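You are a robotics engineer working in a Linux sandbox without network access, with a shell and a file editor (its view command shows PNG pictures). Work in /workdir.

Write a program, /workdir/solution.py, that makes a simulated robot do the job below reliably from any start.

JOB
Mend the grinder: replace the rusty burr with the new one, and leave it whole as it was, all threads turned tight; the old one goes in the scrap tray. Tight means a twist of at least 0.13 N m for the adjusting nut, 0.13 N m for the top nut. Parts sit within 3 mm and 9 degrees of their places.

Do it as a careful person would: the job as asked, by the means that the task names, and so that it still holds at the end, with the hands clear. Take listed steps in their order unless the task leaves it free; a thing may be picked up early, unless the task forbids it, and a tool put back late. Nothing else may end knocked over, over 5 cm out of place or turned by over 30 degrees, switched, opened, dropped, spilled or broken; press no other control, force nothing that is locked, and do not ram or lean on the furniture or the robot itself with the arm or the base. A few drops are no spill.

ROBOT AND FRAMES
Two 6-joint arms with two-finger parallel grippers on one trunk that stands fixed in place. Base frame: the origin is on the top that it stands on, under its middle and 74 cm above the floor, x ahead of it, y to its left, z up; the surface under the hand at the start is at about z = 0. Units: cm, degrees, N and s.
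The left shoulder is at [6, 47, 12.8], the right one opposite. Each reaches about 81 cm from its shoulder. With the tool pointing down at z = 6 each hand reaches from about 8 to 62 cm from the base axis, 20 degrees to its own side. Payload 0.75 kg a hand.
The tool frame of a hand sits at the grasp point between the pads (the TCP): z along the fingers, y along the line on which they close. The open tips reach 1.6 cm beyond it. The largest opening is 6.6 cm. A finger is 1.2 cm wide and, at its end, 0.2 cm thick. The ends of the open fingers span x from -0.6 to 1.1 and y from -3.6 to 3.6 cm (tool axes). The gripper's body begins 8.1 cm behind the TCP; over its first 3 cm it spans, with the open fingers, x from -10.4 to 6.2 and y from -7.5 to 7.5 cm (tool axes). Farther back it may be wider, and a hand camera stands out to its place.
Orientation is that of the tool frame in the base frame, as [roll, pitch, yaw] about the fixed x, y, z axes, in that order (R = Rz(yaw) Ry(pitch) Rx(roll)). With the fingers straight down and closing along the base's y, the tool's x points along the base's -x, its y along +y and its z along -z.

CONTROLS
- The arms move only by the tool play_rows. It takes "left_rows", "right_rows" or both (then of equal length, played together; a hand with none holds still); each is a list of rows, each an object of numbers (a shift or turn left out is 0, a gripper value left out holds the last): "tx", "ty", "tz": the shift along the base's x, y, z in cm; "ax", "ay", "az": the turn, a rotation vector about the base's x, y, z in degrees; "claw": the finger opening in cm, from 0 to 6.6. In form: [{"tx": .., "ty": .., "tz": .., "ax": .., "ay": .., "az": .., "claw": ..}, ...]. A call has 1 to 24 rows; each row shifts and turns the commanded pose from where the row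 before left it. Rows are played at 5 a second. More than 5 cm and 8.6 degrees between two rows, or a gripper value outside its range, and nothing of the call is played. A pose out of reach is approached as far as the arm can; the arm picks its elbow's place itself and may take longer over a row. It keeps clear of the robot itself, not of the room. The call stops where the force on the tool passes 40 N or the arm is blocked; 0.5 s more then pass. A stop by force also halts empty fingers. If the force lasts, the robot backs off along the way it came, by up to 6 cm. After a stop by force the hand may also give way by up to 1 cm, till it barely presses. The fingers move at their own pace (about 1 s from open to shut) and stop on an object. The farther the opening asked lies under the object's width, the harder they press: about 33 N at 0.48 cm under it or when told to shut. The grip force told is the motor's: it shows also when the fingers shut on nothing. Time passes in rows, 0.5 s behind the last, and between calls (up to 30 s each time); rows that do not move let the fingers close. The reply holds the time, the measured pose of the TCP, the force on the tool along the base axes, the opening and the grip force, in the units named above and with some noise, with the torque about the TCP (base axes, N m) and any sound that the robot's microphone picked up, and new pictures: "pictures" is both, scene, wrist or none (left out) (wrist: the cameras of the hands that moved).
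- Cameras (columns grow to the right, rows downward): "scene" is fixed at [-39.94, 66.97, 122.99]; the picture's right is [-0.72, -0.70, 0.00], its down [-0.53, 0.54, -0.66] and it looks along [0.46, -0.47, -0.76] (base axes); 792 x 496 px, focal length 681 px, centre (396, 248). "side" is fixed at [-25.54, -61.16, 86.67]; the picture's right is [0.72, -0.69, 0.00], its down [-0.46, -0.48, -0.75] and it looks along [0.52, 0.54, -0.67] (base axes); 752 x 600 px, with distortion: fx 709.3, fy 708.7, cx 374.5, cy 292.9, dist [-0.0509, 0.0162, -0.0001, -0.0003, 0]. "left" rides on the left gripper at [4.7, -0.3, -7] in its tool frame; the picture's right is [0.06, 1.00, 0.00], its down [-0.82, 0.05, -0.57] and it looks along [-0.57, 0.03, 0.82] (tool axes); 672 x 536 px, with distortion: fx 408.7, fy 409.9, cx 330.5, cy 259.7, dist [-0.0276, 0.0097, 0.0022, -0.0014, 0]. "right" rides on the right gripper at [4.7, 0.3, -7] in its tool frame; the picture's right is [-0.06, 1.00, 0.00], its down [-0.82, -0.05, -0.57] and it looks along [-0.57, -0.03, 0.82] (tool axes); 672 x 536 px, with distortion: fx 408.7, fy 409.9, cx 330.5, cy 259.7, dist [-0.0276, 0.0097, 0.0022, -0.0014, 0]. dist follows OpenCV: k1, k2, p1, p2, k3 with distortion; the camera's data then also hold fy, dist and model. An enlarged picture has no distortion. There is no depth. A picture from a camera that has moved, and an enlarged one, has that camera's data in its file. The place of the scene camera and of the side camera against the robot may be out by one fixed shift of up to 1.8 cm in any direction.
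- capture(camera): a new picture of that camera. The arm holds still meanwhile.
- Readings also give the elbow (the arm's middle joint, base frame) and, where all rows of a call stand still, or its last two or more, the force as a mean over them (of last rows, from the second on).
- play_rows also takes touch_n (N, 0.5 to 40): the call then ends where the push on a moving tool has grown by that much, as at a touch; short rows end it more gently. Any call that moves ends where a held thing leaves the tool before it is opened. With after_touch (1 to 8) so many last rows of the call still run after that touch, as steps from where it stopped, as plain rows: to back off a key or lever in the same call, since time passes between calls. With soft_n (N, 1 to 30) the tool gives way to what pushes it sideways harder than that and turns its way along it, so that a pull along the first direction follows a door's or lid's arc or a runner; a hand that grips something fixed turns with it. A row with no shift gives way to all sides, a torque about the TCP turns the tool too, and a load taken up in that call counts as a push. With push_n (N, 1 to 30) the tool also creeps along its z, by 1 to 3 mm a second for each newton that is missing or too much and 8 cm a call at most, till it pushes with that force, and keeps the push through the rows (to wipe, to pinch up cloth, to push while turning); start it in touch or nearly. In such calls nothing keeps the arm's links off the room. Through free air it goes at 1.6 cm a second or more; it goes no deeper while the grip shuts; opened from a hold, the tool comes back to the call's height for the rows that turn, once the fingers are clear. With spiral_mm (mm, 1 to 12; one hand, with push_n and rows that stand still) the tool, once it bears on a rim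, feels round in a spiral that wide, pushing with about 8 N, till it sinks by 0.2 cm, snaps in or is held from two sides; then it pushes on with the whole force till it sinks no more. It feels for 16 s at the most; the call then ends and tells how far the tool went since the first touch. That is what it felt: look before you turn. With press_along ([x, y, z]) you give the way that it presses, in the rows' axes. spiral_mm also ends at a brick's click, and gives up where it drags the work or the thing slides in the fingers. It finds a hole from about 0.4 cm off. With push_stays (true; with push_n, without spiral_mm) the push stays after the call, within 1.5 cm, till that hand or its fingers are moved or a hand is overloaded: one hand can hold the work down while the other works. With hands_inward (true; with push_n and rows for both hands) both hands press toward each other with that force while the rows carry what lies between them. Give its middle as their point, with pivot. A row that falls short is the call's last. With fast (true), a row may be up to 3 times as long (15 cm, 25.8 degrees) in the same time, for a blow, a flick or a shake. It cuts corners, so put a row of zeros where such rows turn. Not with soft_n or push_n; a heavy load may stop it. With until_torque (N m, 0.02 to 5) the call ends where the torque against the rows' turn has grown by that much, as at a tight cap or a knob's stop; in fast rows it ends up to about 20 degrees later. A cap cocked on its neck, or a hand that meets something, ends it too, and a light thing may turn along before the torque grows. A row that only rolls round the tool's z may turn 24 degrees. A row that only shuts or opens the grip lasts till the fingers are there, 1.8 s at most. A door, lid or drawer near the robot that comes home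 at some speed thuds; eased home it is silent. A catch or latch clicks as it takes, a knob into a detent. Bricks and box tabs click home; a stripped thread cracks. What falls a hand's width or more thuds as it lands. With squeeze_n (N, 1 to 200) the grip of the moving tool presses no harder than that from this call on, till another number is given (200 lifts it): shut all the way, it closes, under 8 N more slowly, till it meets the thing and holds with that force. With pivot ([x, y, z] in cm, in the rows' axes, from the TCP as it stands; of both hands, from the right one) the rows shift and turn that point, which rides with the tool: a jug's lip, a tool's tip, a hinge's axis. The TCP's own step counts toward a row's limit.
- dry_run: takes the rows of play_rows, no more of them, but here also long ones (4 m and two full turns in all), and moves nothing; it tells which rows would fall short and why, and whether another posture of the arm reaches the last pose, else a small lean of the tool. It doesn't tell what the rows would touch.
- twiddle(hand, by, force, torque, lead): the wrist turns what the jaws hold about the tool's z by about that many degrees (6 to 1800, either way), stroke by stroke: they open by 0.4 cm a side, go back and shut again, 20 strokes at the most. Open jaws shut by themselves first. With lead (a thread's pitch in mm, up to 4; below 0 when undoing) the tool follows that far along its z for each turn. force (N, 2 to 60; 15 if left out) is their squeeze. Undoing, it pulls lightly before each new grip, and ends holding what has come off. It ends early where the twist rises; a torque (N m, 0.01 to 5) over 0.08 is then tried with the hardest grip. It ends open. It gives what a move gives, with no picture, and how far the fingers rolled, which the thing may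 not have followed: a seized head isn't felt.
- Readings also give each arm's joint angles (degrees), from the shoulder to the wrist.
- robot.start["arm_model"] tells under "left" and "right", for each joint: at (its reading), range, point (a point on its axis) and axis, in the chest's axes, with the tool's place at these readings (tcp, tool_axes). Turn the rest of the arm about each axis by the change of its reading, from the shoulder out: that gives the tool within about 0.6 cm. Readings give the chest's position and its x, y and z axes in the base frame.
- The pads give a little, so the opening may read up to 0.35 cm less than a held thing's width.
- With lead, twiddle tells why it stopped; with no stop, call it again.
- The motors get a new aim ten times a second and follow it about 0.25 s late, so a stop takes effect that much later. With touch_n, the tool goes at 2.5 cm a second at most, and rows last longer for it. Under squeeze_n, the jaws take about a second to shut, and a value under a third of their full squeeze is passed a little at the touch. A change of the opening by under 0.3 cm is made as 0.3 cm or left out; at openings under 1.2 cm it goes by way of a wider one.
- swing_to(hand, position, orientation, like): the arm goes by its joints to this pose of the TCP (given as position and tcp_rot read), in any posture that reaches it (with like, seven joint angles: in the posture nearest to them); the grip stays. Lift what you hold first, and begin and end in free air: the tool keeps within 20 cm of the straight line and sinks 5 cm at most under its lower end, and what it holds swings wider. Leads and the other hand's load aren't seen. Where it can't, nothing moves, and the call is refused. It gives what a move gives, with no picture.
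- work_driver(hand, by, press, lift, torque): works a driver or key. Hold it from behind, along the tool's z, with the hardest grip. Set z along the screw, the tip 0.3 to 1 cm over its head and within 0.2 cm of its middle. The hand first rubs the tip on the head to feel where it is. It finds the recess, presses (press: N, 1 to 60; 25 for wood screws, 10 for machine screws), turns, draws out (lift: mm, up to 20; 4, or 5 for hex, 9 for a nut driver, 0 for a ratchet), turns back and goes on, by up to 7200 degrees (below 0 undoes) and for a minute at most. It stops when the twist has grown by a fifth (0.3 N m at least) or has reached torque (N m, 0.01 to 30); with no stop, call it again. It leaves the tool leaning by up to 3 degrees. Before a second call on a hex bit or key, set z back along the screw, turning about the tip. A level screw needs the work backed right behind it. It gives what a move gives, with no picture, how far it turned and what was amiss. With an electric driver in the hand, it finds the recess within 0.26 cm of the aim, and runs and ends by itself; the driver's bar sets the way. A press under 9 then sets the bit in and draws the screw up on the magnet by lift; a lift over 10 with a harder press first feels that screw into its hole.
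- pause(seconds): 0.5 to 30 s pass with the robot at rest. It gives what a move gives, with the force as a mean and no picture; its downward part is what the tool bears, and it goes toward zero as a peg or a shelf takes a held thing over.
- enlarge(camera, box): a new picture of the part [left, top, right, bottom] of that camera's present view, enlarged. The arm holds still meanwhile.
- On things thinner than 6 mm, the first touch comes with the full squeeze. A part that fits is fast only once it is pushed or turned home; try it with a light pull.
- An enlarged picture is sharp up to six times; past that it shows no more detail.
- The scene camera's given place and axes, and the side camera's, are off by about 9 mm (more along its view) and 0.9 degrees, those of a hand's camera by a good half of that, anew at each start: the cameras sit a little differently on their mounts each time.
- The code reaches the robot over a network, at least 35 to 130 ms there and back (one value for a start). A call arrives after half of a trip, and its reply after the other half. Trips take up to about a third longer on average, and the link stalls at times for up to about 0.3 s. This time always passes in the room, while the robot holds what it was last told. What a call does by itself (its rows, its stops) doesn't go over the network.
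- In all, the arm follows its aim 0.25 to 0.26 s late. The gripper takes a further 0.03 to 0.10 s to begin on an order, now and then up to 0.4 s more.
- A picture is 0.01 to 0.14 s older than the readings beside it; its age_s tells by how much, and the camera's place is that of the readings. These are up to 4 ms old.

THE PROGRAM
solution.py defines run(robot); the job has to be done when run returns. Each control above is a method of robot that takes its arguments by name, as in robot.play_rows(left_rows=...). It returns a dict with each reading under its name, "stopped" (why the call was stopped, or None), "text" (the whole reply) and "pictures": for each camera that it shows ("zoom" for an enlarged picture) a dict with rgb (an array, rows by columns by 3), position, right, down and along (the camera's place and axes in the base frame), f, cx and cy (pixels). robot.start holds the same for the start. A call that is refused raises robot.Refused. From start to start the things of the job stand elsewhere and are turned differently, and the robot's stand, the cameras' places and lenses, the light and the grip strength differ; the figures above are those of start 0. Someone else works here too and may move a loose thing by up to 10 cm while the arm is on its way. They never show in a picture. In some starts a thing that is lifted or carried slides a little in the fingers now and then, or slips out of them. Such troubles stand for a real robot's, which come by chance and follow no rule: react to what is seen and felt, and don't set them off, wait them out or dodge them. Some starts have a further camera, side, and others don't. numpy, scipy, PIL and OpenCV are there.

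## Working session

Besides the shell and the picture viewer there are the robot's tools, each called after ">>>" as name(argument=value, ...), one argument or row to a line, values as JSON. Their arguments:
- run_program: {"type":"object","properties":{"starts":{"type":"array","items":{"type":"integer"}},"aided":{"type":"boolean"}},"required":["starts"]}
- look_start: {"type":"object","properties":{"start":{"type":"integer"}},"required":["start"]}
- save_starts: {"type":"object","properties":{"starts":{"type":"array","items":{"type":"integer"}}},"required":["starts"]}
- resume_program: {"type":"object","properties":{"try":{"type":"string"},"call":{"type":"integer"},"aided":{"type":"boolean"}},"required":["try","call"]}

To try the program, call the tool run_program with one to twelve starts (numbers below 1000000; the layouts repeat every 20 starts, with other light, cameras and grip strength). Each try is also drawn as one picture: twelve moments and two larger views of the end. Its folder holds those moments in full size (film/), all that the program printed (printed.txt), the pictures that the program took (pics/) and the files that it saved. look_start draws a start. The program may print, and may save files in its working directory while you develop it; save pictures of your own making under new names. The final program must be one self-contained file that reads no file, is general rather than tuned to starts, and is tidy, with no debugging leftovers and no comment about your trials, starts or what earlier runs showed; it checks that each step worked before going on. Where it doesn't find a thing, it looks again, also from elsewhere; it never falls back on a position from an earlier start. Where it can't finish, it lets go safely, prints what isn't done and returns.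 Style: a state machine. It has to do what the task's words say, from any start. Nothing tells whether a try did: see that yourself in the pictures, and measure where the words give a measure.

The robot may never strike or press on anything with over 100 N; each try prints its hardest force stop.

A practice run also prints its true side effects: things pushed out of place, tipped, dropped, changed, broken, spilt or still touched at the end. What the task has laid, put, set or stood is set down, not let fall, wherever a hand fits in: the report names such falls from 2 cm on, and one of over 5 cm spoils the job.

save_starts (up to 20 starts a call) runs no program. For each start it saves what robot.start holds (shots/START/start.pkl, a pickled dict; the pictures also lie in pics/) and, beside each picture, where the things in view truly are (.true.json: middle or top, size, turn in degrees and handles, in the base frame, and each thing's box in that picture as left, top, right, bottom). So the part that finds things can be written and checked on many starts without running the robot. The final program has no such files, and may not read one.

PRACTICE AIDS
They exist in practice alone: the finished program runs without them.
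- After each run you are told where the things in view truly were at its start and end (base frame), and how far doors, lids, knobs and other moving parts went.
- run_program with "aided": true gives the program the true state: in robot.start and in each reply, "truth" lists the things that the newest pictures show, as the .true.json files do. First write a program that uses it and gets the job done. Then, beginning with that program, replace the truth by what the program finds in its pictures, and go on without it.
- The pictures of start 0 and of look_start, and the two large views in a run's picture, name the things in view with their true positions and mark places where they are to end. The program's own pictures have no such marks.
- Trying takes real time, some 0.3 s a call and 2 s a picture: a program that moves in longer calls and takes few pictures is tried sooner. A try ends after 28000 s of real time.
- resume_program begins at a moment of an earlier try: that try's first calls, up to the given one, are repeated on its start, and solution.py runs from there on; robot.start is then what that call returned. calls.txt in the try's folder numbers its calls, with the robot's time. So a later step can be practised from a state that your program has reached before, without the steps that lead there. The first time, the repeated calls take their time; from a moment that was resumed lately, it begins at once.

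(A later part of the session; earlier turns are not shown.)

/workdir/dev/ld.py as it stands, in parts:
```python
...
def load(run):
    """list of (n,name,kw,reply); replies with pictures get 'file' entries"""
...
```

```bash
cd /workdir/dev && cat mk.sh rec.py base2.py base3.py ld.py gm.py
```

```text
#!/bin/bash
# mk.sh eN [snapfile]
cd /workdir
( cat src/[a-e]_*.py dev/rec.py dev/base2.py dev/base3.py; if [ -n "$2" ]; then echo "SNAP='$(base64 -w0 $2)'"; fi; cat dev/$1.py ) > solution.py
python -m py_compile solution.py
import pickle as _pk, time as _time
class Rec:
    """dev wrapper: logs every call and reply"""
    def __init__(s, robot):
        s._r=robot; s.Refused=robot.Refused; s.start=robot.start; s.log=[]; s.n=0
        s._add('start',{},robot.start)
    def _add(s,name,kw,r):
        q={k:v for k,v in r.items() if k!='pictures'}
        q['pictures']={c:{k:v for k,v in p.items() if k!='rgb'} for c,p in (r.get('pictures') or {}).items()}
        s.log.append((s.n,name,kw,q))
        with open('log.pkl','ab') as f: _pk.dump(s.log[-1],f)
    def __getattr__(s,name):
        f=getattr(s._r,name)
        def g(**kw):
            s.n+=1
            t0=_time.time(); r=f(**kw); r['real']=_time.time()-t0; s._add(name,kw,r); return r
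        return g
np.set_printoptions(precision=2,suppress=True,linewidth=170)
def truth(r): return {t['name']:t for t in r.get('truth',[])}
def show(A,t=''):
    P=A.pose; print(t,'t',A.reply['time'],'p',P[:3,3],'face %.1f tilt %.1f'%(facing(P),tilt_of(P)),'F',A.force,'M',A.moment,'w',A.opening,A.reply[A.side+'_grip_force'],A.reply['stopped'] or '')
def extra(r):
    return ' | '.join(l for l in r['text'].split('\n') if not l.startswith(('left_','right_','chest','time','left joints','right joints')))
def coarse(v,m,P,before=(),R=70):
    o=Outline(v,[(m,P),*before],traced=[]); c=log_colour(cv2.GaussianBlur(v.rgb,(0,0),2))
    red=np.clip((c[...,1]/1.6-c[...,2]/1.1-.15)/.3,0,1); brass=np.clip((c[...,2]-.7)/.3,0,1)
    sc=0
    for paint,im in(('red',red),('brass',brass)):
        t=np.isin(o.layers,[k+1 for k,(b,s) in enumerate(o.solids) if s.paint==paint]).astype(np.float32)
        sc=sc+cv2.matchTemplate(cv2.copyMakeBorder(im.astype(np.float32)-.4,R,R,R,R,cv2.BORDER_CONSTANT,value=0),t,cv2.TM_CCORR)
    j,i=np.unravel_index(sc.argmax(),sc.shape); q=apply(P,[0,0,14]); u=v.project(q)
    a=np.r_[(u-v.centre)/v.f,1]; b=np.r_[(u+[i-R,j-R]-v.centre)/v.f,1]; a/=norm(a); b/=norm(b)
    return frame(turn=np.degrees(np.cross(a,b)))@P
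def calib_mount(A,cal):
    v=A.look(); m=fingers(A.opening)
    f=Fit(v,m,inv(A.mount),spread(.4,.4,.4,.3,.3,.3),40); print('mount',f.support,twist_of(inv(f.pose)@inv(A.mount)),f.spread); cal.set_mount(A,inv(f.pose))
def sight(A,cal,stack,box=None,first=False,before=()):
    v=A.look(box); m=grinder_shape(stack); bf=[*before,A.hand()]
    for k in range(3):
        P,C=cal.predict(A)
        P0=coarse(v,m,P,bf) if first else P
        f=Fit(v,m,P0,4*C+spread(.1,.1,.1,.3,.3,.3),16 if first else 6*(k+1),before=bf)
        if f.support>.65: cal.update(A,f); break
        cal.loosen(.4*(k+1),3*(k+1))
    print('sight %.2f'%f.support,k,len(f.hit),twist_of(inv(P@frame((0,0,15)))@f.pose@frame((0,0,15))),cal.state[24:],A.offsets); return f
def setup(robot,side):
    arms=[Arm(robot,'left'),Arm(robot,'right')]; A=arms[side=='right']; cal=Calibration(arms)
    c=truth(robot.start)['top nut']; cal.place_grinder(upright(*c['centre'][:2],0,c['yaw']),.1); c=np.array(c['centre'][:2])
    stack=list(SEAT)[1:]; o=A.outward(c)
    for k,(roll,back,z) in enumerate(((0,7,28),(-70,5,25),(70,5,25))):
        A.glide(pointing_down([*(c-back*heading(o+roll)),z],o+roll))
        if not k: calib_mount(A,cal)
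        sight(A,cal,stack,first=not k)
    return A,cal,stack
def save_state(**kw): _pk.dump(kw,open('state.pkl','wb'))
import base64 as _b64, copy as _copy
def snap(robot,cal,**kw):
    """dev: keeps the program's state for a later resume at this call"""
    arms=[{k:v for k,v in a.__dict__.items() if k not in('robot','reply')} for a in cal.arms]
    c={k:v for k,v in cal.__dict__.items() if k!='arms'}
    _pk.dump(dict(arms=arms,cal=c,kw=kw,n=robot.n),open('snap%d.pkl'%robot.n,'wb')); print('snap',robot.n)
def unsnap(robot):
    s=_pk.loads(_b64.b64decode(SNAP)); arms=[]
    for d in s['arms']:
        a=Arm.__new__(Arm); d.setdefault('sag',d['aim']-d['q']-d.pop('slack',0)); a.__dict__.update(d); a.robot=robot; a.reply=robot.start; arms.append(a)
    cal=Calibration.__new__(Calibration); cal.__dict__.update(s['cal']); cal.arms=arms; robot.n=s['n']
    return arms,cal,s['kw']
def tr(robot,*names,cam='scene'):
    t=truth(robot.capture(camera=cam))
    for n in names:
        if n in t: print('   T',n,t[n]['centre'],t[n]['size'],'yaw',t[n]['yaw'],'tilt',t[n]['tilt'],t[n]['foot_top_z'])
        else: print('   T',n,'not seen')
    return t
def zoom_on(robot,A,cal,z,half,cam=None):
    """zoomed picture round the shaft at that height"""
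    if cam is None:
        q=apply(inv(A.camera)@cal.grinder,[0,0,z]); f,c,size=409,np.array([330,260]),np.array([672,536])
    else:
        p=robot.capture(camera=cam)['pictures'][cam]; v=View(p); q=apply(inv(v.read)@cal.grinder,[0,0,z]); f,c,size=v.f,v.centre,v.size
    u=f*q[:2]/q[2]+c; h=f*half/q[2]*np.array([size[0]/size[1],1]); u=np.clip(u,h,size-h)
    return robot.enlarge(camera=cam or A.side,box=[int(b) for b in(*(u-h),*(u+h))])
def put(robot,A,xy,z,yaw,up=25,op=5):
    P=A.pose; A.glide(pointing_down([*P[:2,3],up],facing(P)))
    A.glide(pointing_down([*xy,up],yaw)); A.glide(pointing_down([*xy,z+1.5],yaw)); A.creep(pointing_down([*xy,z],yaw),free=False); show(A,'put')
    A.grip(op); A.glide(pointing_down([*xy,z+5],yaw)); A.look(); A.glide(pointing_down([*xy,up],yaw))
def tour(robot,A,cal,stack,z,half):
    c=cal.grinder[:2,3]; o=A.outward(c)
    for roll,back,h,lean in((0,9,z+3,0),(60,5,z+7,0),(-70,1,max(z+5,21.5),0)):
        A.glide(pointing_down([*A.pose[:2,3],25],facing(A.pose))); T=pointing_down([*(c-back*heading(o+roll)),max(h,21.5)],o+roll,lean); A.glide(shifted(T,(0,0,2))); A.glide(T)
        sight(A,cal,stack); zoom_on(robot,A,cal,z,half)
    A.glide(pointing_down([*c,25],o))
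def take(robot,A,cal,stack,z,yaw,op):
    c=cal.grinder[:2,3]; A.grip(op); T=pointing_down([*c,22],yaw); A.glide(T); A.settle(T,.1,.3); sight(A,cal,stack); c=cal.grinder[:2,3]
    T=pointing_down([*c,z],yaw); A.creep(T,1); A.settle(T,.08,.1); A.look(); A.grip(0); show(A,'shut'); A.look()
import pickle,glob,json,os,cv2,numpy as np
from scipy.spatial.transform import Rotation as Rot
np.set_printoptions(precision=3,suppress=True,linewidth=170)
def load(run):
    """list of (n,name,kw,reply); replies with pictures get 'file' entries"""
    L=[]
    with open(f'{run}/log.pkl','rb') as f:
        while True:
            try: L.append(pickle.load(f))
            except EOFError: break
    files=sorted(glob.glob(f'{run}/pics/*.png'),key=lambda f:int(os.path.basename(f).split('_')[0]))
    by={}
    for f in files: by.setdefault(os.path.basename(f)[:-4].split('_')[1],[]).append(f)
    for c,fs in by.items():
        rs=[r['pictures'][c] for n,name,kw,r in L if c in r['pictures']]
        for p,f in zip(rs[::-1],fs[::-1]): p['file']=f
    last={}
    for n,name,kw,r in L:
        if 'left_position' in r: last=r
        r['state']=last
    return L
def pic(p):
    q=dict(p); q['rgb']=cv2.imread(p['file'])[:,:,::-1].copy(); return q
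def toolT(r,side):
    T=np.eye(4); T[:3,:3]=Rot.from_euler('xyz',r[side+'_tcp_rot'],degrees=True).as_matrix(); T[:3,3]=r[side+'_position']; return T
def camT(p):
    T=np.eye(4); U,_,V=np.linalg.svd(np.c_[p['right'],p['down'],p['along']]); T[:3,:3]=U@V; T[:3,3]=p['position']; return T
import sys; sys.path.insert(0,'/workdir/dev')
from ld import *
for f in ('a_geom','b_model','c_vision'): exec(open(f'/workdir/src/{f}.py').read())
def draw(view,bodies,k=1.0,fit=None,gamma=.7):
    im=cv2.resize((255*(view.rgb.clip(0,255)/255)**gamma).astype(np.uint8),None,fx=k,fy=k,interpolation=cv2.INTER_CUBIC)
    if bodies:
        o=Outline(view,bodies)
        for p in o.pixels: cv2.circle(im,tuple(np.round(((p+.5)*k-.5)*8).astype(int).tolist()),6,(0,255,255),-1,cv2.LINE_AA,3)
    for f in ([] if fit is None else fit if isinstance(fit,list) else [fit]):
      if f.outline is not None:
        for p,h in zip(f.outline.pixels,f.hit): cv2.circle(im,tuple(np.round(((p+.5)*k-.5)*8).astype(int).tolist()),7,(0,255,0) if h else (255,0,255),-1,cv2.LINE_AA,3)
    return im
def sheet(ims,cols,w,out='/workdir/v/a.jpg',asp=.8):
    o=[]
    for im in ims:
        h=int(w*asp); s=min(w/im.shape[1],h/im.shape[0]); im=cv2.resize(im,None,fx=s,fy=s,interpolation=cv2.INTER_AREA)
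        c=np.zeros((h,w,3),np.uint8); c[:im.shape[0],:im.shape[1]]=im[:h,:w]; o.append(c)
    while len(o)%cols: o.append(o[0]*0)
    cv2.imwrite(out,np.vstack([np.hstack(o[j:j+cols]) for j in range(0,len(o),cols)])[:,:,::-1],[1,90])
G0=dict(bw=6.8,bz0=.25,bz1=.7,xw=5.75,tw=6.5,tz0=6.4,tz1=6.8,hr=5.0,hz=9.7,cr=5.0,cz1=10.6,c2r=3.9,c2z=11.8,ar=2.06,nr=1.23,nz=18.7,kx=8.4,ky=0,kr=1.2,kz0=18.6,kz1=19.4,hub=1.25)
def gmodel(g):
    g=type('G',(),g)
    return [Solid('foot','wood',block((g.bw,g.bz0),(g.bw,g.bz1),corner=.25)),
            Solid('box','wood',block((g.xw,.9),(g.xw,6.2)),0),
            Solid('plate','wood',block((g.tw,g.tz0),(g.tw,g.tz1),corner=.25)),
            Solid('hopper','iron',lathe((2.8,7.2),(g.hr,g.hz),(g.hr,10.3))),
            Solid('cover','red',lathe((g.cr,10.3),(g.cr,g.cz1),(g.c2r,g.c2z),(1.3,12.7))),
            Solid('hub','red',lathe((g.hub,12.6),(g.hub,14)),0),
            Solid('adj','brass',lathe((g.ar,14),(g.ar,15.1))),
            Solid('collar','blue',lathe((1.4,15.1),(1.4,16))),
            Solid('crankhub','iron',lathe((1.3,16),(1.3,17.4))),
            Solid('top','brass',lathe((g.nr,17.4),(g.nr,g.nz),(.9,19.15),(.4,19.38))),
            Solid('knob','wood',lathe((.6,16.8),(g.kr,g.kz0),(g.kr,g.kz1),(.7,19.85),at=(g.kx,g.ky)))]
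if __name__=='__main__':
    ims=[]
    for run,ns in(('004_start5',(51,52)),('004_start3',(53,54))):
        L=load('/workdir/runs/'+run); T={t['name']:t for t in L[0][3]['truth']}; c=T['top nut']
        W=upright(*c['centre'][:2],0,c['yaw'])
        for n in ns:
            v=View(pic(L[n][3]['pictures']['zoom'])); m=gmodel(G0)
            P=inv(v.read)@W
            red=(v.rgb[...,0]>2.2*v.rgb[...,1])&(v.rgb[...,0]>90); nn,lab,st,cen=cv2.connectedComponentsWithStats(red.astype(np.uint8)); 
            if n in(51,53):
                u=cen[1+st[1:,4].argmax()]; q=apply(P,[0,0,11.2]); d=(u-v.project(q))*q[2]/v.f; P=frame((*d,0))@P
                f=Fit(v,m,P,[1,1,1,.5,.5,1],25); P0=f.pose
            else: f=Fit(v,m,P0,[.1,.1,.1,.1,.1,.1],6)
            print(f.support,twist_of(inv(P)@f.pose)); ims.append(draw(v,None,1,f))
    sheet(ims,2,792,asp=.7)
```

```bash
cd /workdir/dev && cat e7.py e9.py e10.py e11.py e12.py shape.py; ls ../runs; ls ../shots/0 ../shots/0/pics; cat ../shots/0/pics/000_scene.true.json | head -80
```

```text
def run(robot):
    robot=Rec(robot)
    A,cal,stack=setup(robot,'left'); c=cal.grinder[:2,3]; o=A.outward(c)
    A.grip(3.8)
    T=pointing_down([*c,22],o-160); A.glide(T); A.settle(T); sight(A,cal,stack); c=cal.grinder[:2,3]
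    T=pointing_down([*c,19.3],o-160); A.creep(T); 
    z=17.4
    for s in range(10):
        A.spin(-160-A.q[5]); show(A,'back')
        SEAT['top nut']=z
        sight(A,cal,stack); c=cal.grinder[:2,3]
        T=pointing_down([*c,z+1.9],facing(A.pose)); n=robot.n; A.settle(T,.08,.15); show(A,'set %d'%(robot.n-n))
        A.grip(0); show(A,'shut')
        A.spin(320); show(A,'  spun'); print('  e',A.aim-A.q,A.reply['real'])
        tr(robot,'top nut','grinder',cam='left')
        snap(robot,cal)
        A.grip(3.8); t=tr(robot,'top nut',cam='left'); cal.loosen(.05,.5); z=t['top nut']['foot_top_z'][0]
def run(robot):
    robot=Rec(robot); arms,cal,kw=unsnap(robot); A=arms[0]; stack=list(SEAT)[1:-1]
    c=cal.grinder[:2,3]; o=A.outward(c); g=yaw_of(cal.grinder); z=1.62
    A.glide(pointing_down([*c,25],g+180))
    take(robot,A,cal,stack,17.75,g+180,3.8); z=A.pose[2,3]-16; A.creep(pointing_down([*c,21.5],g+180)); stack.pop()
    put(robot,A,(32,30),z,20); tr(robot,'grinder crank',cam='left'); snap(robot,cal)
    tour(robot,A,cal,stack,17,2.5); zoom_on(robot,A,cal,16,8,'scene'); snap(robot,cal)
    take(robot,A,cal,stack,16.85,o,4.2); z=A.pose[2,3]-15.1; c=cal.grinder[:2,3]
    A.creep(pointing_down([*c,21.5],o)); show(A,'lift'); tr(robot,'locking collar','grinder',cam='left'); A.look((230,110,430,270))
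    put(robot,A,(17,27),z,-60); tr(robot,'locking collar',cam='left'); stack.pop()
    tour(robot,A,cal,stack,16.5,2.8); zoom_on(robot,A,cal,16,8,'scene'); snap(robot,cal)
    A.grip(5.6); T=pointing_down([*c,22],o-160); A.glide(T); A.settle(T); sight(A,cal,stack); c=cal.grinder[:2,3]
    z=14; A.creep(pointing_down([*c,z+1.7],o-160),1)
    for s in range(9):
        A.spin(-160-A.q[5])
        SEAT['adjusting nut']=z
        sight(A,cal,stack); c=cal.grinder[:2,3]
        T=pointing_down([*c,z+1.7],facing(A.pose)); n=robot.n; A.settle(T,.08,.15); show(A,'set %d'%(robot.n-n))
        A.grip(0)
        A.spin(320); show(A,'  spun')
        snap(robot,cal)
        A.grip(5.6); t=tr(robot,'adjusting nut','grinder',cam='left'); cal.loosen(.05,.5); z=t['adjusting nut']['foot_top_z'][0]
def run(robot):
    robot=Rec(robot); arms,cal,kw=unsnap(robot); A=arms[0]; stack=['cover']
    cal.loosen(.3,2); o=A.outward(cal.grinder[:2,3]); z=A.pose[2,3]-15.1; c=np.array([26.7,11.1])
    A.creep(pointing_down([*c,21.5],facing(A.pose))); show(A,'lift'); tr(robot,'adjusting nut','grinder',cam='left')
    A.sag=np.array([0,-.6,.2,0,-.7,0]); print(A.aim-A.q); A.anchor(); show(A,'anchor'); print(extra(A.reply),A.aim-A.q)
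    put(robot,A,(2,22),z,-90,op=5.6); tr(robot,'adjusting nut',cam='left'); print(A.sag)
    tour(robot,A,cal,stack,15.5,3.4); zoom_on(robot,A,cal,15,8,'scene'); snap(robot,cal)
    take(robot,A,cal,stack,14.5,o,4); z=A.pose[2,3]-10.3; c=cal.grinder[:2,3]; snap(robot,cal)
    for h in (16,18,20,22,24):
        A.creep(pointing_down([*c,h],o),.7); show(A,'lift'); tr(robot,'hopper cover','grinder',cam='left')
    zoom_on(robot,A,cal,15,10,'scene'); snap(robot,cal)
    put(robot,A,(30,40),z,-10,up=26); tr(robot,'hopper cover',cam='left'); stack=[]
    tour(robot,A,cal,stack,12.5,5); zoom_on(robot,A,cal,12,8,'scene');  zoom_on(robot,A,cal,12,8,'side'); snap(robot,cal)
    print(truth(robot.capture(camera='left')))
def views(robot,A,xy,z,half):
    xy=np.array(xy); o=A.outward(xy)
    for roll,back,h in((0,5,z+4),(70,2,z+5),(-70,0,z+7)):
        A.glide(pointing_down([*(xy-back*heading(o+roll)),h],o+roll)); A.look()
        q=apply(inv(A.camera),[*xy,z/2]); u=409*q[:2]/q[2]+[330,260]; k=409*half/q[2]*np.array([1.25,1]); u=np.clip(u,k,[672,536]-k); A.look((*(u-k),*(u+k)))
    A.glide(pointing_down([*xy,16],o))
def run(robot):
    robot=Rec(robot); arms,cal,kw=unsnap(robot); A=arms[0]; stack=[]
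    c=cal.grinder[:2,3]; o=A.outward(c); g=yaw_of(cal.grinder)
    take(robot,A,cal,stack,12.3,g+90,4); z=A.pose[2,3]-8.2; c=cal.grinder[:2,3]; snap(robot,cal)
    for h in (15,18,21,24):
        A.creep(pointing_down([*c,h],g+90),.7); show(A,'lift'); tr(robot,'rusty burr','grinder',cam='left')
    A.look((200,100,460,310)); snap(robot,cal)
    put(robot,A,(20,38),z,-10,up=26); tr(robot,'rusty burr',cam='left')
    tour(robot,A,cal,stack,12.5,5); zoom_on(robot,A,cal,12,8,'scene');  zoom_on(robot,A,cal,12,8,'side'); snap(robot,cal)
    for xy,z,half in(((20.3,38),3.6,3),((30.5,39.8),3.7,6),((30,29),4,6),((17.4,27.3),.9,2.2),((10.3,20.5),2,2.2),((2.5,22.5),1.1,3)):
        views(robot,A,xy,z,half)
    snap(robot,cal)
def run(robot):
    robot=Rec(robot); arms,cal,kw=unsnap(robot); A=arms[0]; stack=list(SEAT)[1:]
    t=tr(robot,'top nut','grinder',cam='left'); z=t['top nut']['foot_top_z'][0]
    def stroke(by,dz,pace=23,**o):
        T=shifted(A.pose,(0,0,-dz)); q=A.solve(T,A.q+A.offsets)-A.offsets; n=int(abs(by)/pace)+1
        return A.play([q+np.eye(6)[5]*by*k/n for k in range(n+1)],free=False,**o)
    for s in range(8):
        A.grip(3.8); A.spin(160-A.q[5]); SEAT['top nut']=z
        sight(A,cal,stack); c=cal.grinder[:2,3]
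        T=pointing_down([*c,z+1.75],facing(A.pose)); A.settle(T,.06,.15)
        A.grip(0); show(A,'shut')
        if s==6: snap(robot,cal)
        st=stroke(-320,.2,23 if s<6 else 6,until_torque=.1); show(A,'  spun'); print('  e',A.aim-A.q,extra(A.reply))
        t=tr(robot,'top nut','grinder',cam='left'); z=t['top nut']['foot_top_z'][0]; cal.loosen(.05,.5)
        if st: break
    snap(robot,cal)
    for k in range(14):
        A.play([A.aim-A.sag+np.eye(6)[5]*-1.5],free=False); show(A,'  step'); print('  e',A.aim-A.q,extra(A.reply)); tr(robot,'top nut','grinder',cam='left')
    for k in range(12):
        A.play([A.aim-A.sag+np.eye(6)[5]*1.5],free=False); show(A,'  undo'); print('  e',A.aim-A.q,extra(A.reply)); tr(robot,'top nut','grinder',cam='left')
from gm import *
NOM={'left':(( 4.686,-0.295,-6.985),(-35.149,-0.04,86.582)),'right':((4.735,0.109,-6.998),(-35.052,0.019,93.402))}
def nominal(side):
    M=np.eye(4); M[:3,3]=NOM[side][0]; M[:3,:3]=Rot.from_euler('xyz',NOM[side][1],degrees=True).as_matrix(); return M
def mv(M,d):
    N=M.copy(); N[:3,3]+=d[:3]; N[:3,:3]=Rot.from_rotvec(d[3:],degrees=True).as_matrix()@M[:3,:3]; return N
MT={'004_start3':mv(nominal('left'),np.array([-0.389,0.005,0.168,0.153,-0.159,-0.584])),'004_start5':mv(nominal('left'),np.array([0.092,0.22,0.289,-0.584,0.446,-0.238]))}
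def coarse(v,m,P,before=(),R=70):
    """shift that best overlays the model's paints on the picture"""
    o=Outline(v,[(m,P),*before],traced=[]); c=log_colour(cv2.GaussianBlur(v.rgb,(0,0),2))
    red=np.clip((c[...,1]/1.6-c[...,2]/1.1-.15)/.3,0,1); brass=np.clip((c[...,2]-.7)/.3,0,1)
    sc=0
    for paint,im in(('red',red),('brass',brass)):
        t=np.isin(o.layers,[k+1 for k,(b,s) in enumerate(o.solids) if s.paint==paint]).astype(np.float32)
        sc=sc+cv2.matchTemplate(cv2.copyMakeBorder(im.astype(np.float32)-.4,R,R,R,R,cv2.BORDER_CONSTANT,value=0),t,cv2.TM_CCORR)
    j,i=np.unravel_index(sc.argmax(),sc.shape); q=apply(P,[0,0,14]); u=v.project(q)
    a=np.r_[(u-v.centre)/v.f,1]; b=np.r_[(u+[i-R,j-R]-v.centre)/v.f,1]; a/=norm(a); b/=norm(b)
    return frame(turn=np.degrees(np.cross(a,b)))@P
def bundle(views,model,g,free,its=(8,5,4,3)):
    """views: dict(v,P,before); joint fit of shape parameters and poses"""
    for reach in its:
        m=model(g); data=[]
        for w in views:
            f=Fit(w['v'],m,w['P'],w.get('spread',[.5,.5,.5,2,2,2]),reach,before=w['before']); w['P']=f.pose; w['fit']=f
            o=Outline(w['v'],[(m,f.pose),*w['before']],traced=[0]); off,q=o.search(reach*max(1,w['v'].f/2000)); data.append((o,o.pixels+off[:,None]*o.normal,q))
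        def pts(g,o):
            m=model(g); base=np.cumsum([0]+[len(s.points) for s in m]); A=np.concatenate([s.points for s in m]); r=o.rows; k=base[r[:,0].astype(int)]
            return A[k+r[:,8].astype(int)]*(1-r[:,10:11])+A[k+r[:,9].astype(int)]*r[:,10:11]
        def res(g,w,d,x):
            o,t,q=d; return np.sum((w['v'].project(apply(w['P']@frame(x[:3],x[3:]),pts(g,o)))-t)*o.normal,1)
        n=len(free); N=n+6*len(views); Js=[]; r0=[]; W=[]
        for k,(w,d) in enumerate(zip(views,data)):
            r=res(g,w,d,np.zeros(6)); J=np.zeros((len(r),N))
            for i,p in enumerate(free): J[:,i]=(res({**g,p:g[p]+1e-3},w,d,np.zeros(6))-r)/1e-3
            for i in range(6): J[:,n+6*k+i]=(res(g,w,d,np.eye(6)[i]*1e-3)-r)/1e-3
            Js.append(J); r0.append(r); W.append(d[2]*d[0].weight)
        J=np.concatenate(Js); r0=np.concatenate(r0); W=np.concatenate(W); x=np.zeros(N)
        pri=np.r_[np.full(n,.3),np.concatenate([w.get('spread',[.5,.5,.5,2,2,2]) for w in views])]**-2.
        for s in np.array([.7,.5,.4,.3,.25,.2])*reach:
            ww=W/(1+((r0+J@x)/s)**2)/4; H=J.T@(ww[:,None]*J)+np.diag(pri); x=-np.linalg.solve(H,J.T@(ww*r0))
        g={**g,**{p:round(g[p]+x[i],3) for i,p in enumerate(free)}}
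        for k,w in enumerate(views): w['P']=w['P']@frame(x[n+6*k:n+6*k+3],x[n+6*k+3:n+6*k+6])
        print(reach,np.mean([w['fit'].support for w in views]).round(3),flush=True)
    sd=np.sqrt(np.diag(inv(H))); print(' '.join(f'{p}={g[p]}({sd[i]:.2f})' for i,p in enumerate(free)))
    return g
if __name__=='__main__':
    g={**G0,'cz0':10.8,'cz1':11.0,'c2z':12.1,'hz':10.1,'tw':6.4,'tz0':6.8,'tz1':7.1,'kr':1.25,'c3r':3.,'c3z':12.5,'nr2':.9,'nz2':19.15,'kr2':.8,'kz2':19.8}
    def model(g):
        g=type('G',(),g)
        return [Solid('foot','wood',block((g.bw,g.bz0),(g.bw,g.bz1),corner=.25)),
            Solid('box','wood',block((g.xw,.9),(g.xw,6.2)),0),
            Solid('plate','wood',block((g.tw,g.tz0),(g.tw,g.tz1),corner=.25)),
            Solid('throat','iron',lathe((3,7.2),(4.8,10.)),0),
            Solid('hopper','iron',lathe((g.hr,g.hz),(g.hr,g.cz0))),
            Solid('cover','red',lathe((g.cr,g.cz0),(g.cr,g.cz1),(g.c2r,g.c2z),(g.c3r,g.c3z))),
            Solid('hub','red',lathe((g.hub,12.6),(g.hub,14)),0),
            Solid('adj','brass',lathe((g.ar,14),(g.ar,15.1))),
            Solid('collar','blue',lathe((1.4,15.1),(1.4,16))),
            Solid('crankhub','iron',lathe((1.3,16),(1.3,17.4))),
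            Solid('arm','iron',lathe((1,16.3),at=(1.8,.3)).tolist()+lathe((.8,16.6),at=(3.5,.6)).tolist(),0),
            Solid('arm','iron',lathe((1,16.3),at=(3.5,.3)).tolist()+lathe((1.2,16.6),at=(8.4,0)).tolist(),0),
            Solid('top','brass',lathe((g.nr,17.4),(g.nr,g.nz),(g.nr2,g.nz2),(.35,19.38))),
            Solid('knob','wood',lathe((g.kr,g.kz0),(g.kr,g.kz1),(g.kr2,g.kz2),at=(g.kx,g.ky)))]
    views=[]
    for run in MT:
        L=load('/workdir/runs/'+run); T={t['name']:t for t in L[0][3]['truth']}; c=T['top nut']; W=upright(*c['centre'][:2],0,c['yaw'])
        for n,name,kw,r in L:
            cam=kw.get('camera')
            if cam in('scene','side'):
                v=View(pic(r['pictures']['zoom'])); 
                P=coarse(v,model(g),inv(v.read)@W,R=150) if n%2 else views[-1]['P']
                P=Fit(v,model(g),P,[1,1,1,.5,.5,1],12).pose
                views.append(dict(v=v,P=P,before=[],spread=[.3,.3,.3,.3,.3,.3],run=run,n=n,cam=cam))
            if cam=='left' and n>55 or n==5:
                v=View(pic(r['pictures']['left'])); Tt=toolT(r['state'],'left'); bf=[(fingers(6.6),inv(MT[run]))]
                P=coarse(v,model(g),inv(Tt@MT[run])@W,bf); P=Fit(v,model(g),P,[1,1,1,3,3,3],16,before=bf).pose
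                views.append(dict(v=v,P=P,before=bf,run=run,n=n,cam=cam,tool=Tt,q=r['state']['left_joint angles'],W=W,F=r['state']['left_wrist_force'],M=r['state']['left_moment']))
    free=[k for k in g if k not in('hub','xw','cr','c2r','c3r','nr2','kr2')]
    g=bundle(views,model,g,free,(8,6,5,4,3,3))
    print([round(w['fit'].support,2) for w in views])
    sheet([draw(w['v'],None,1.3,w['fit']) for w in [views[i] for i in(1,3,4,6,15,22)]],2,792)
    pickle.dump([{k:x for k,x in w.items() if k not in('v','before','fit')}|{'sup':w['fit'].support,'info':w['fit'].information} for w in views],open('/workdir/dev/poses.pkl','wb'))
002_start13
003_start3
004_start3
004_start5
005_start3
006_start3
006_start5
007_start3
008_start3
009_start3
010_start3
011_start3
012_start3
013_start3
014_start3
015_start3
016_start3
017_start3
018_start3
019_start3
../shots/0:
pics
start.pkl

../shots/0/pics:
000_left.json
000_left.png
000_left.true.json
000_right.json
000_right.png
000_right.true.json
000_scene.json
000_scene.png
000_scene.true.json
000_side.json
000_side.png
000_side.true.json
{"time_s": 0.0, "things": [{"name": "grinder", "centre": [15.9, 7.7, 9.3], "size": [13.6, 14.2, 18.6], "yaw": -92.0, "tilt": 0, "foot_top_z": [0.0, 18.6], "box": [355, 288, 445, 361]}, {"name": "burr", "centre": [11.8, -3.3, 1.8], "size": [3.5, 3.5, 3.6], "yaw": 29.0, "tilt": 0, "foot_top_z": [0.0, 3.6], "box": [442, 291, 458, 312]}, {"name": "hopper cover", "centre": [16.2, 7.6, 12.2], "size": [10.0, 10.0, 3.7], "yaw": -92.0, "tilt": 0, "foot_top_z": [10.3, 14.0], "box": [375, 274, 425, 314]}, {"name": "locking collar", "centre": [16.2, 7.6, 15.5], "size": [2.8, 2.8, 0.9], "yaw": -92.0, "tilt": 0, "foot_top_z": [15.1, 16.0], "box": [393, 279, 407, 286]}, {"name": "grinder crank", "centre": [16.0, 3.4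, 17.9], "size": [11.1, 2.6, 3.9], "yaw": -92.0, "tilt": 0, "foot_top_z": [16.0, 19.9], "box": [393, 239, 438, 283]}, {"name": "adjusting nut", "centre": [16.2, 7.6, 14.6], "size": [4.2, 4.2, 1.1], "yaw": -92.0, "tilt": 0, "foot_top_z": [14.0, 15.1], "box": [389, 274, 411, 293]}, {"name": "top nut", "centre": [16.2, 7.6, 18.4], "size": [2.5, 2.5, 2.0], "yaw": -92.0, "tilt": 0, "foot_top_z": [17.4, 19.4], "box": [393, 264, 407, 278]}, {"name": "boxmill scrap", "top": [14.9, -13.3, 0.4], "size": [10.4, 10.4], "yaw": -94.0}, {"name": "leaflet", "centre": [35.8, 32.9, 13.3], "size": [42.0, 19.3, 26.5], "yaw": -87.0, "tilt": 0, "foot_top_z": [0.0, 26.5], "box": [102, 203, 351, 439]}]}
```

View /workdir/start0/pics/000_scene.png

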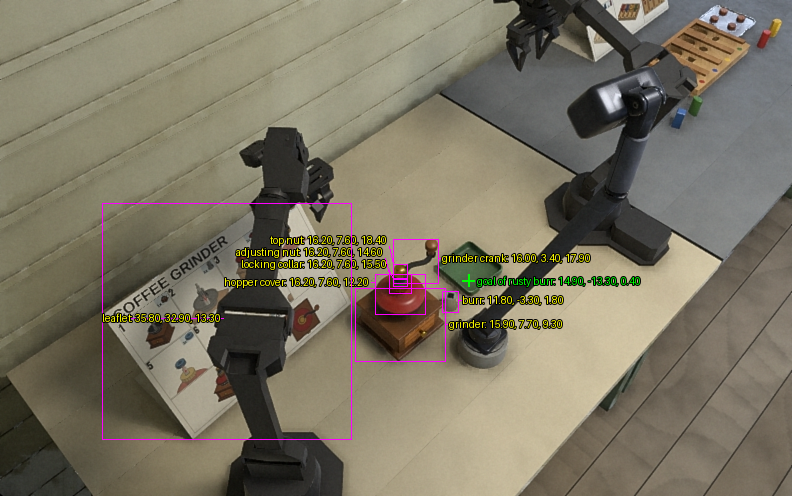

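```bash
cd /workdir && cat dev/sheet.py; for r in 012 013 015 016; do echo $r; ls runs/${r}_start3/pics | tr '\n' ' '; echo; done; cat runs/016_start3/printed.txt | cut -c1-200 | head -60
```

```text
import sys,cv2,numpy as np
# sheet.py out cols width files...
out,cols,w=sys.argv[1],int(sys.argv[2]),int(sys.argv[3])
ims=[]
for f in sys.argv[4:]:
    im=cv2.imread(f); h=int(w*0.8); s=min(w/im.shape[1],h/im.shape[0]); im=cv2.resize(im,None,fx=s,fy=s,interpolation=cv2.INTER_AREA)
    c=np.zeros((h,w,3),np.uint8); c[:im.shape[0],:im.shape[1]]=im[:h,:w]
    cv2.putText(c,f.split('/')[-1][:-4],(3,14),0,0.45,(0,255,255),1); ims.append(c)
while len(ims)%cols: ims.append(ims[0]*0)
cv2.imwrite(out,np.vstack([np.hstack(ims[j:j+cols]) for j in range(0,len(ims),cols)]),[1,90])
012
120_left.json 120_left.png 126_left.json 126_left.png 138_left.json 138_left.png 140_scene.json 140_scene.png 144_left.json 144_left.png 145_zoom.json 145_zoom.png 149_left.json 149_left.png 151_zoom.json 151_zoom.png 155_left.json 155_left.png 156_zoom.json 156_zoom.png 158_scene.json 158_scene.png 159_zoom.json 159_zoom.png 170_left.json 170_left.png 189_left.json 189_left.png 192_left.json 192_left.png 196_left.json 196_left.png 200_left.json 200_left.png 204_left.json 204_left.png 209_left.json 209_left.png 
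013
212_left.json 212_left.png 221_left.json 221_left.png 223_left.json 223_left.png 228_left.json 228_left.png 229_zoom.json 229_zoom.png 233_left.json 233_left.png 234_zoom.json 234_zoom.png 239_left.json 239_left.png 
015
142_scene.json 142_scene.png 147_left.json 147_left.png 154_left.json 154_left.png 156_left.json 156_left.png 176_left.json 176_left.png 179_left.json 179_left.png 183_left.json 183_left.png 184_zoom.json 184_zoom.png 189_left.json 189_left.png 190_zoom.json 190_zoom.png 194_left.json 194_left.png 195_zoom.json 195_zoom.png 197_scene.json 197_scene.png 198_zoom.json 198_zoom.png 201_left.json 201_left.png 208_left.json 208_left.png 210_left.json 210_left.png 212_left.json 212_left.png 213_zoom.json 213_zoom.png 224_left.json 224_left.png 227_left.json 227_left.png 231_left.json 231_left.png 232_zoom.json 232_zoom.png 236_left.json 236_left.png 237_zoom.json 237_zoom.png 242_left.json 242_left.png 243_zoom.json 243_zoom.png 245_scene.json 245_scene.png 246_zoom.json 246_zoom.png 262_left.json 262_left.png 271_left.json 271_left.png 288_left.json 288_left.png 291_left.json 291_left.png 308_left.json 308_left.png 310_left.json 310_left.png 327_left.json 327_left.png 329_left.json 329_left.png 337_left.json 337_left.png 340_left.json 340_left.png 356_left.json 356_left.png 359_left.json 359_left.png 375_left.json 375_left.png 378_left.json 378_left.png 392_left.json 392_left.png 394_left.json 394_left.png 411_left.json 411_left.png 413_left.json 413_left.png 430_left.json 430_left.png 
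016
441_left.json 441_left.png 453_left.json 453_left.png 455_left.json 455_left.png 459_left.json 459_left.png 460_zoom.json 460_zoom.png 465_left.json 465_left.png 466_zoom.json 466_zoom.png 470_left.json 470_left.png 471_zoom.json 471_zoom.png 473_scene.json 473_scene.png 474_zoom.json 474_zoom.png 477_left.json 477_left.png 486_left.json 486_left.png 488_left.json 488_left.png 492_left.json 492_left.png 496_left.json 496_left.png 500_left.json 500_left.png 504_left.json 504_left.png 509_left.json 509_left.png 510_scene.json 510_scene.png 511_zoom.json 511_zoom.png 521_left.json 521_left.png 523_left.json 523_left.png 527_left.json 527_left.png 528_zoom.json 528_zoom.png 532_left.json 532_left.png 533_zoom.json 533_zoom.png 538_left.json 538_left.png 539_zoom.json 539_zoom.png 541_scene.json 541_scene.png 542_zoom.json 542_zoom.png 543_side.json 543_side.png 544_zoom.json 544_zoom.png 545_left.json 545_left.png 
lift t 448.9 p [26.71 11.   21.66] face 103.9 tilt 0.1 F [ 2.3 -3.2 -2.2] M [ 0.04 -0.02 -0.04] w 4.01 28.1 
   T adjusting nut [26.8, 10.9, 20.4] [4.2, 4.2, 1.1] yaw 146.0 tilt 1 [19.9, 21.0]
   T grinder [26.5, 11.1, 9.3] [13.6, 14.2, 18.6] yaw -109.0 tilt 0 [0.0, 18.6]
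[-0.06 -2.6   1.96  0.49 -1.91 -0.17]
anchor t 449.8 p [26.76 10.88 21.55] face 104.0 tilt 0.4 F [ 0.2 -1.4 -0.3] M [0.06 0.02 0.  ] w 4.01 28.2 
 [ 0.03 -0.66  0.06 -0.11 -0.22  0.02]
put t 464.1 p [ 2.02 22.02  2.06] face -91.1 tilt 0.3 F [ 0.7  3.1 14.1] M [ 0.22  0.01 -0.01] w 4.01 28.1 
   T adjusting nut [2.5, 22.5, 0.6] [4.2, 4.2, 1.1] yaw -48.0 tilt 0 [0.0, 1.1]
[-0.09 -0.31 -0.63  0.18  0.43  0.07]
sight 0.94 0 235 [ 0.09 -0.24 -0.14 -0.04 -0.19  0.07] [  26.76   10.95 -108.02] [-1.63  0.49 -0.25  1.85  2.02  4.28]
sight 0.95 0 248 [-0.07 -0.04 -0.06  0.07 -0.1   0.12] [  26.73   10.98 -107.97] [-1.61  0.45 -0.28  1.86  2.04  4.25]
sight 0.98 0 211 [-0.07 -0.02 -0.05  0.36 -0.26  0.14] [  26.71   11.03 -107.92] [-1.58  0.39 -0.24  1.9   2.1   4.3 ]
snap 426
sight 0.97 0 197 [-0.04 -0.04 -0.05  0.21 -0.15  0.04] [  26.7    11.04 -107.91] [-1.57  0.36 -0.27  1.91  2.11  4.3 ]
shut t 498.0 p [26.68 11.07 14.41] face -59.7 tilt 0.4 F [ 0.4 -0.7  2.4] M [0.11 0.04 0.02] w 3.03 29.9 
snap 440
lift t 501.0 p [26.69 10.99 15.96] face -59.5 tilt 0.1 F [-0.1  0.  -3.8] M [-0.09 -0.06 -0.05] w 3.03 29.9 
   T hopper cover [26.8, 11.0, 13.7] [10.0, 10.0, 3.7] yaw -109.0 tilt 0 [11.8, 15.6]
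   T grinder [26.5, 11.1, 9.3] [13.6, 14.2, 18.6] yaw -109.0 tilt 0 [0.0, 18.6]
lift t 504.1 p [26.64 11.07 18.01] face -59.7 tilt 0.1 F [ 0.7 -0.1 -4.2] M [-0.13 -0.04 -0.01] w 3.03 30.2 
   T hopper cover [26.7, 11.0, 15.8] [10.0, 10.0, 3.7] yaw -109.0 tilt 0 [13.9, 17.7]
   T grinder [26.5, 11.1, 9.3] [13.6, 14.2, 18.6] yaw -109.0 tilt 0 [0.0, 18.6]
lift t 507.1 p [26.71 11.02 20.01] face -59.4 tilt 0.1 F [-0.1  0.2 -3.1] M [-0.12 -0.06 -0.02] w 3.03 30.5 
   T hopper cover [26.8, 11.0, 17.8] [10.0, 10.0, 3.7] yaw -109.0 tilt 0 [15.9, 19.7]
   T grinder [26.5, 11.1, 9.3] [13.6, 14.2, 18.6] yaw -109.0 tilt 0 [0.0, 18.6]
lift t 510.2 p [26.77 11.07 22.2 ] face -59.5 tilt 0.1 F [-1.   1.1 -4.1] M [-0.1  -0.09  0.01] w 3.03 29.3 
   T hopper cover [26.9, 11.0, 19.9] [10.0, 10.0, 3.7] yaw -109.0 tilt 0 [18.0, 21.8]
   T grinder [26.5, 11.1, 9.3] [13.6, 14.2, 18.6] yaw -109.0 tilt 0 [0.0, 18.6]
lift t 513.3 p [26.68 11.05 24.33] face -59.6 tilt 0.4 F [-2.8  4.4 -3.2] M [-0.08 -0.1   0.  ] w 3.03 29.6 
   T hopper cover [26.8, 11.0, 22.1] [10.0, 10.0, 3.7] yaw -109.0 tilt 1 [20.1, 24.0]
   T grinder [26.5, 11.1, 9.3] [13.6, 14.2, 18.6] yaw -109.0 tilt 0 [0.0, 18.6]
snap 462
put t 523.7 p [30.02 39.98  4.14] face -10.6 tilt 0.2 F [0.5 0.  0.4] M [0.03 0.12 0.04] w 3.03 30.5 
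   T hopper cover [30.5, 39.8, 1.9] [10.0, 10.0, 3.7] yaw -60.0 tilt 0 [0.0, 3.7]
sight 0.89 0 190 [-0.01  0.07  0.03  0.02 -0.39 -0.07] [  26.71   11.05 -107.97] [-1.55  0.37 -0.22  1.86  2.18  4.24]
sight 0.94 0 226 [-0.   -0.01 -0.04 -0.2  -0.03  0.04] [  26.71   11.06 -107.99] [-1.56  0.32 -0.21  1.82  2.15  4.19]
sight 0.97 0 206 [-0.05 -0.04 -0.05  0.05 -0.14 -0.02] [  26.7    11.08 -107.97] [-1.57  0.29 -0.23  1.83  2.14  4.24]
snap 494
{'grinder': {'name': 'grinder', 'centre': [26.5, 11.1, 9.3], 'size': [13.6, 14.2, 18.6], 'yaw': -109.0, 'tilt': 0, 'foot_top_z': [0.0, 18.6]}, 'burr': {'name': 'burr', 'centre': [12.9, -10.0, 1.8], 's
```

```bash
cd /workdir && python - <<'E'
import json,glob,numpy as np
for s in range(20):
    T={}
    for f in glob.glob(f'shots/{s}/pics/*.true.json'):
        for t in json.load(open(f))['things']: T[t['name']]=t
    g=T['top nut']; b=T.get('burr'); t=T.get('boxmill scrap'); l=T['leaflet']
    print(s,'G',g['centre'][:2],g['yaw'],'B',b and (b['centre'][:2],b['yaw']),'T',t and (t['top'][:2],t['yaw']),'L',l['centre'][:2],l['yaw'],len(glob.glob(f'shots/{s}/pics/*.png')))
E
```

```text
0 G [16.2, 7.6] -92.0 B ([11.8, -3.3], 29.0) T ([14.9, -13.3], -94.0) L [35.8, 32.9] -87.0 4
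1 G [29.7, 10.7] -43.0 B ([33.4, -6.4], -171.0) T ([35.0, -20.0], -90.0) L [55.3, 27.4] -100.0 4
2 G [30.9, 10.2] -103.0 B ([20.3, -1.6], -170.0) T ([33.5, -12.2], -135.0) L [58.4, 19.9] -96.0 4
3 G [27.5, 11.1] -105.0 B ([12.9, -10.0], -121.0) T ([30.6, -9.0], -120.0) L [53.7, 23.5] -108.0 4
4 G [21.3, 10.9] -152.0 B ([9.1, -4.2], -40.0) T ([16.9, -16.1], -171.0) L [47.9, 35.2] -97.0 4
5 G [21.9, 11.5] -104.0 B ([17.2, -12.3], 40.0) T ([27.9, -11.3], -88.0) L [52.0, 25.3] -98.0 4
6 G [26.3, 5.4] -78.0 B ([19.4, -29.6], 109.0) T ([31.4, -12.1], -166.0) L [54.7, 21.2] -86.0 4
7 G [16.7, 0.9] -131.0 B ([17.0, -19.6], 140.0) T ([30.0, -20.0], -90.0) L [47.4, 27.9] -97.0 4
8 G [34.5, -3.6] -94.0 B ([24.2, -15.9], 143.0) T ([35.0, -20.0], -90.0) L [56.6, 40.6] -81.0 4
9 G [19.1, 16.4] -135.0 B ([30.0, -8.0], 172.0) T ([25.0, -20.0], -90.0) L [46.0, 25.9] -97.0 4
10 G [31.0, 4.9] -107.0 B ([21.2, -11.2], 105.0) T ([22.3, -23.0], 65.0) L [56.5, 29.7] -85.0 4
11 G [24.9, 8.0] -119.0 B ([9.6, -7.2], 134.0) T ([30.0, -20.0], -90.0) L [59.1, 35.5] -81.0 4
12 G [17.1, 12.6] -73.0 B ([15.3, -5.7], 127.0) T ([28.0, -11.8], 70.0) L [50.2, 23.9] -99.0 4
13 G [14.0, -11.7] -82.0 B ([39.1, -13.9], 168.0) T ([29.1, -27.0], -88.0) L [51.7, 21.3] -78.0 4
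14 G [21.9, 15.2] -53.0 B ([8.3, -1.8], 14.0) T ([22.4, -4.9], 117.0) L [52.2, 25.6] -100.0 4
15 G [29.8, 11.7] -141.0 B ([22.2, -15.7], 41.0) T ([36.0, -12.2], 112.0) L [61.8, 20.2] -86.0 4
16 G [17.6, 4.7] -145.0 B ([14.6, -17.8], 127.0) T ([30.0, -20.0], -90.0) L [59.3, 26.5] -89.0 4
17 G [20.0, 13.2] -50.0 B ([10.5, -11.7], 16.0) T ([30.0, -20.0], -90.0) L [57.4, 22.3] -86.0 4Traceback (most recent call last):
  File "<stdin>", line 6, in <module>
KeyError: 'leaflet'
```

```bash
cd /workdir && python dev/sheet.py v/a.jpg 3 560 runs/012_start3/pics/151_zoom.png runs/015_start3/pics/232_zoom.png runs/015_start3/pics/237_zoom.png runs/016_start3/pics/460_zoom.png runs/016_start3/pics/466_zoom.png runs/016_start3/pics/528_zoom.png runs/016_start3/pics/533_zoom.png runs/016_start3/pics/539_zoom.png runs/016_start3/pics/544_zoom.png
```

```text
(no output)
```

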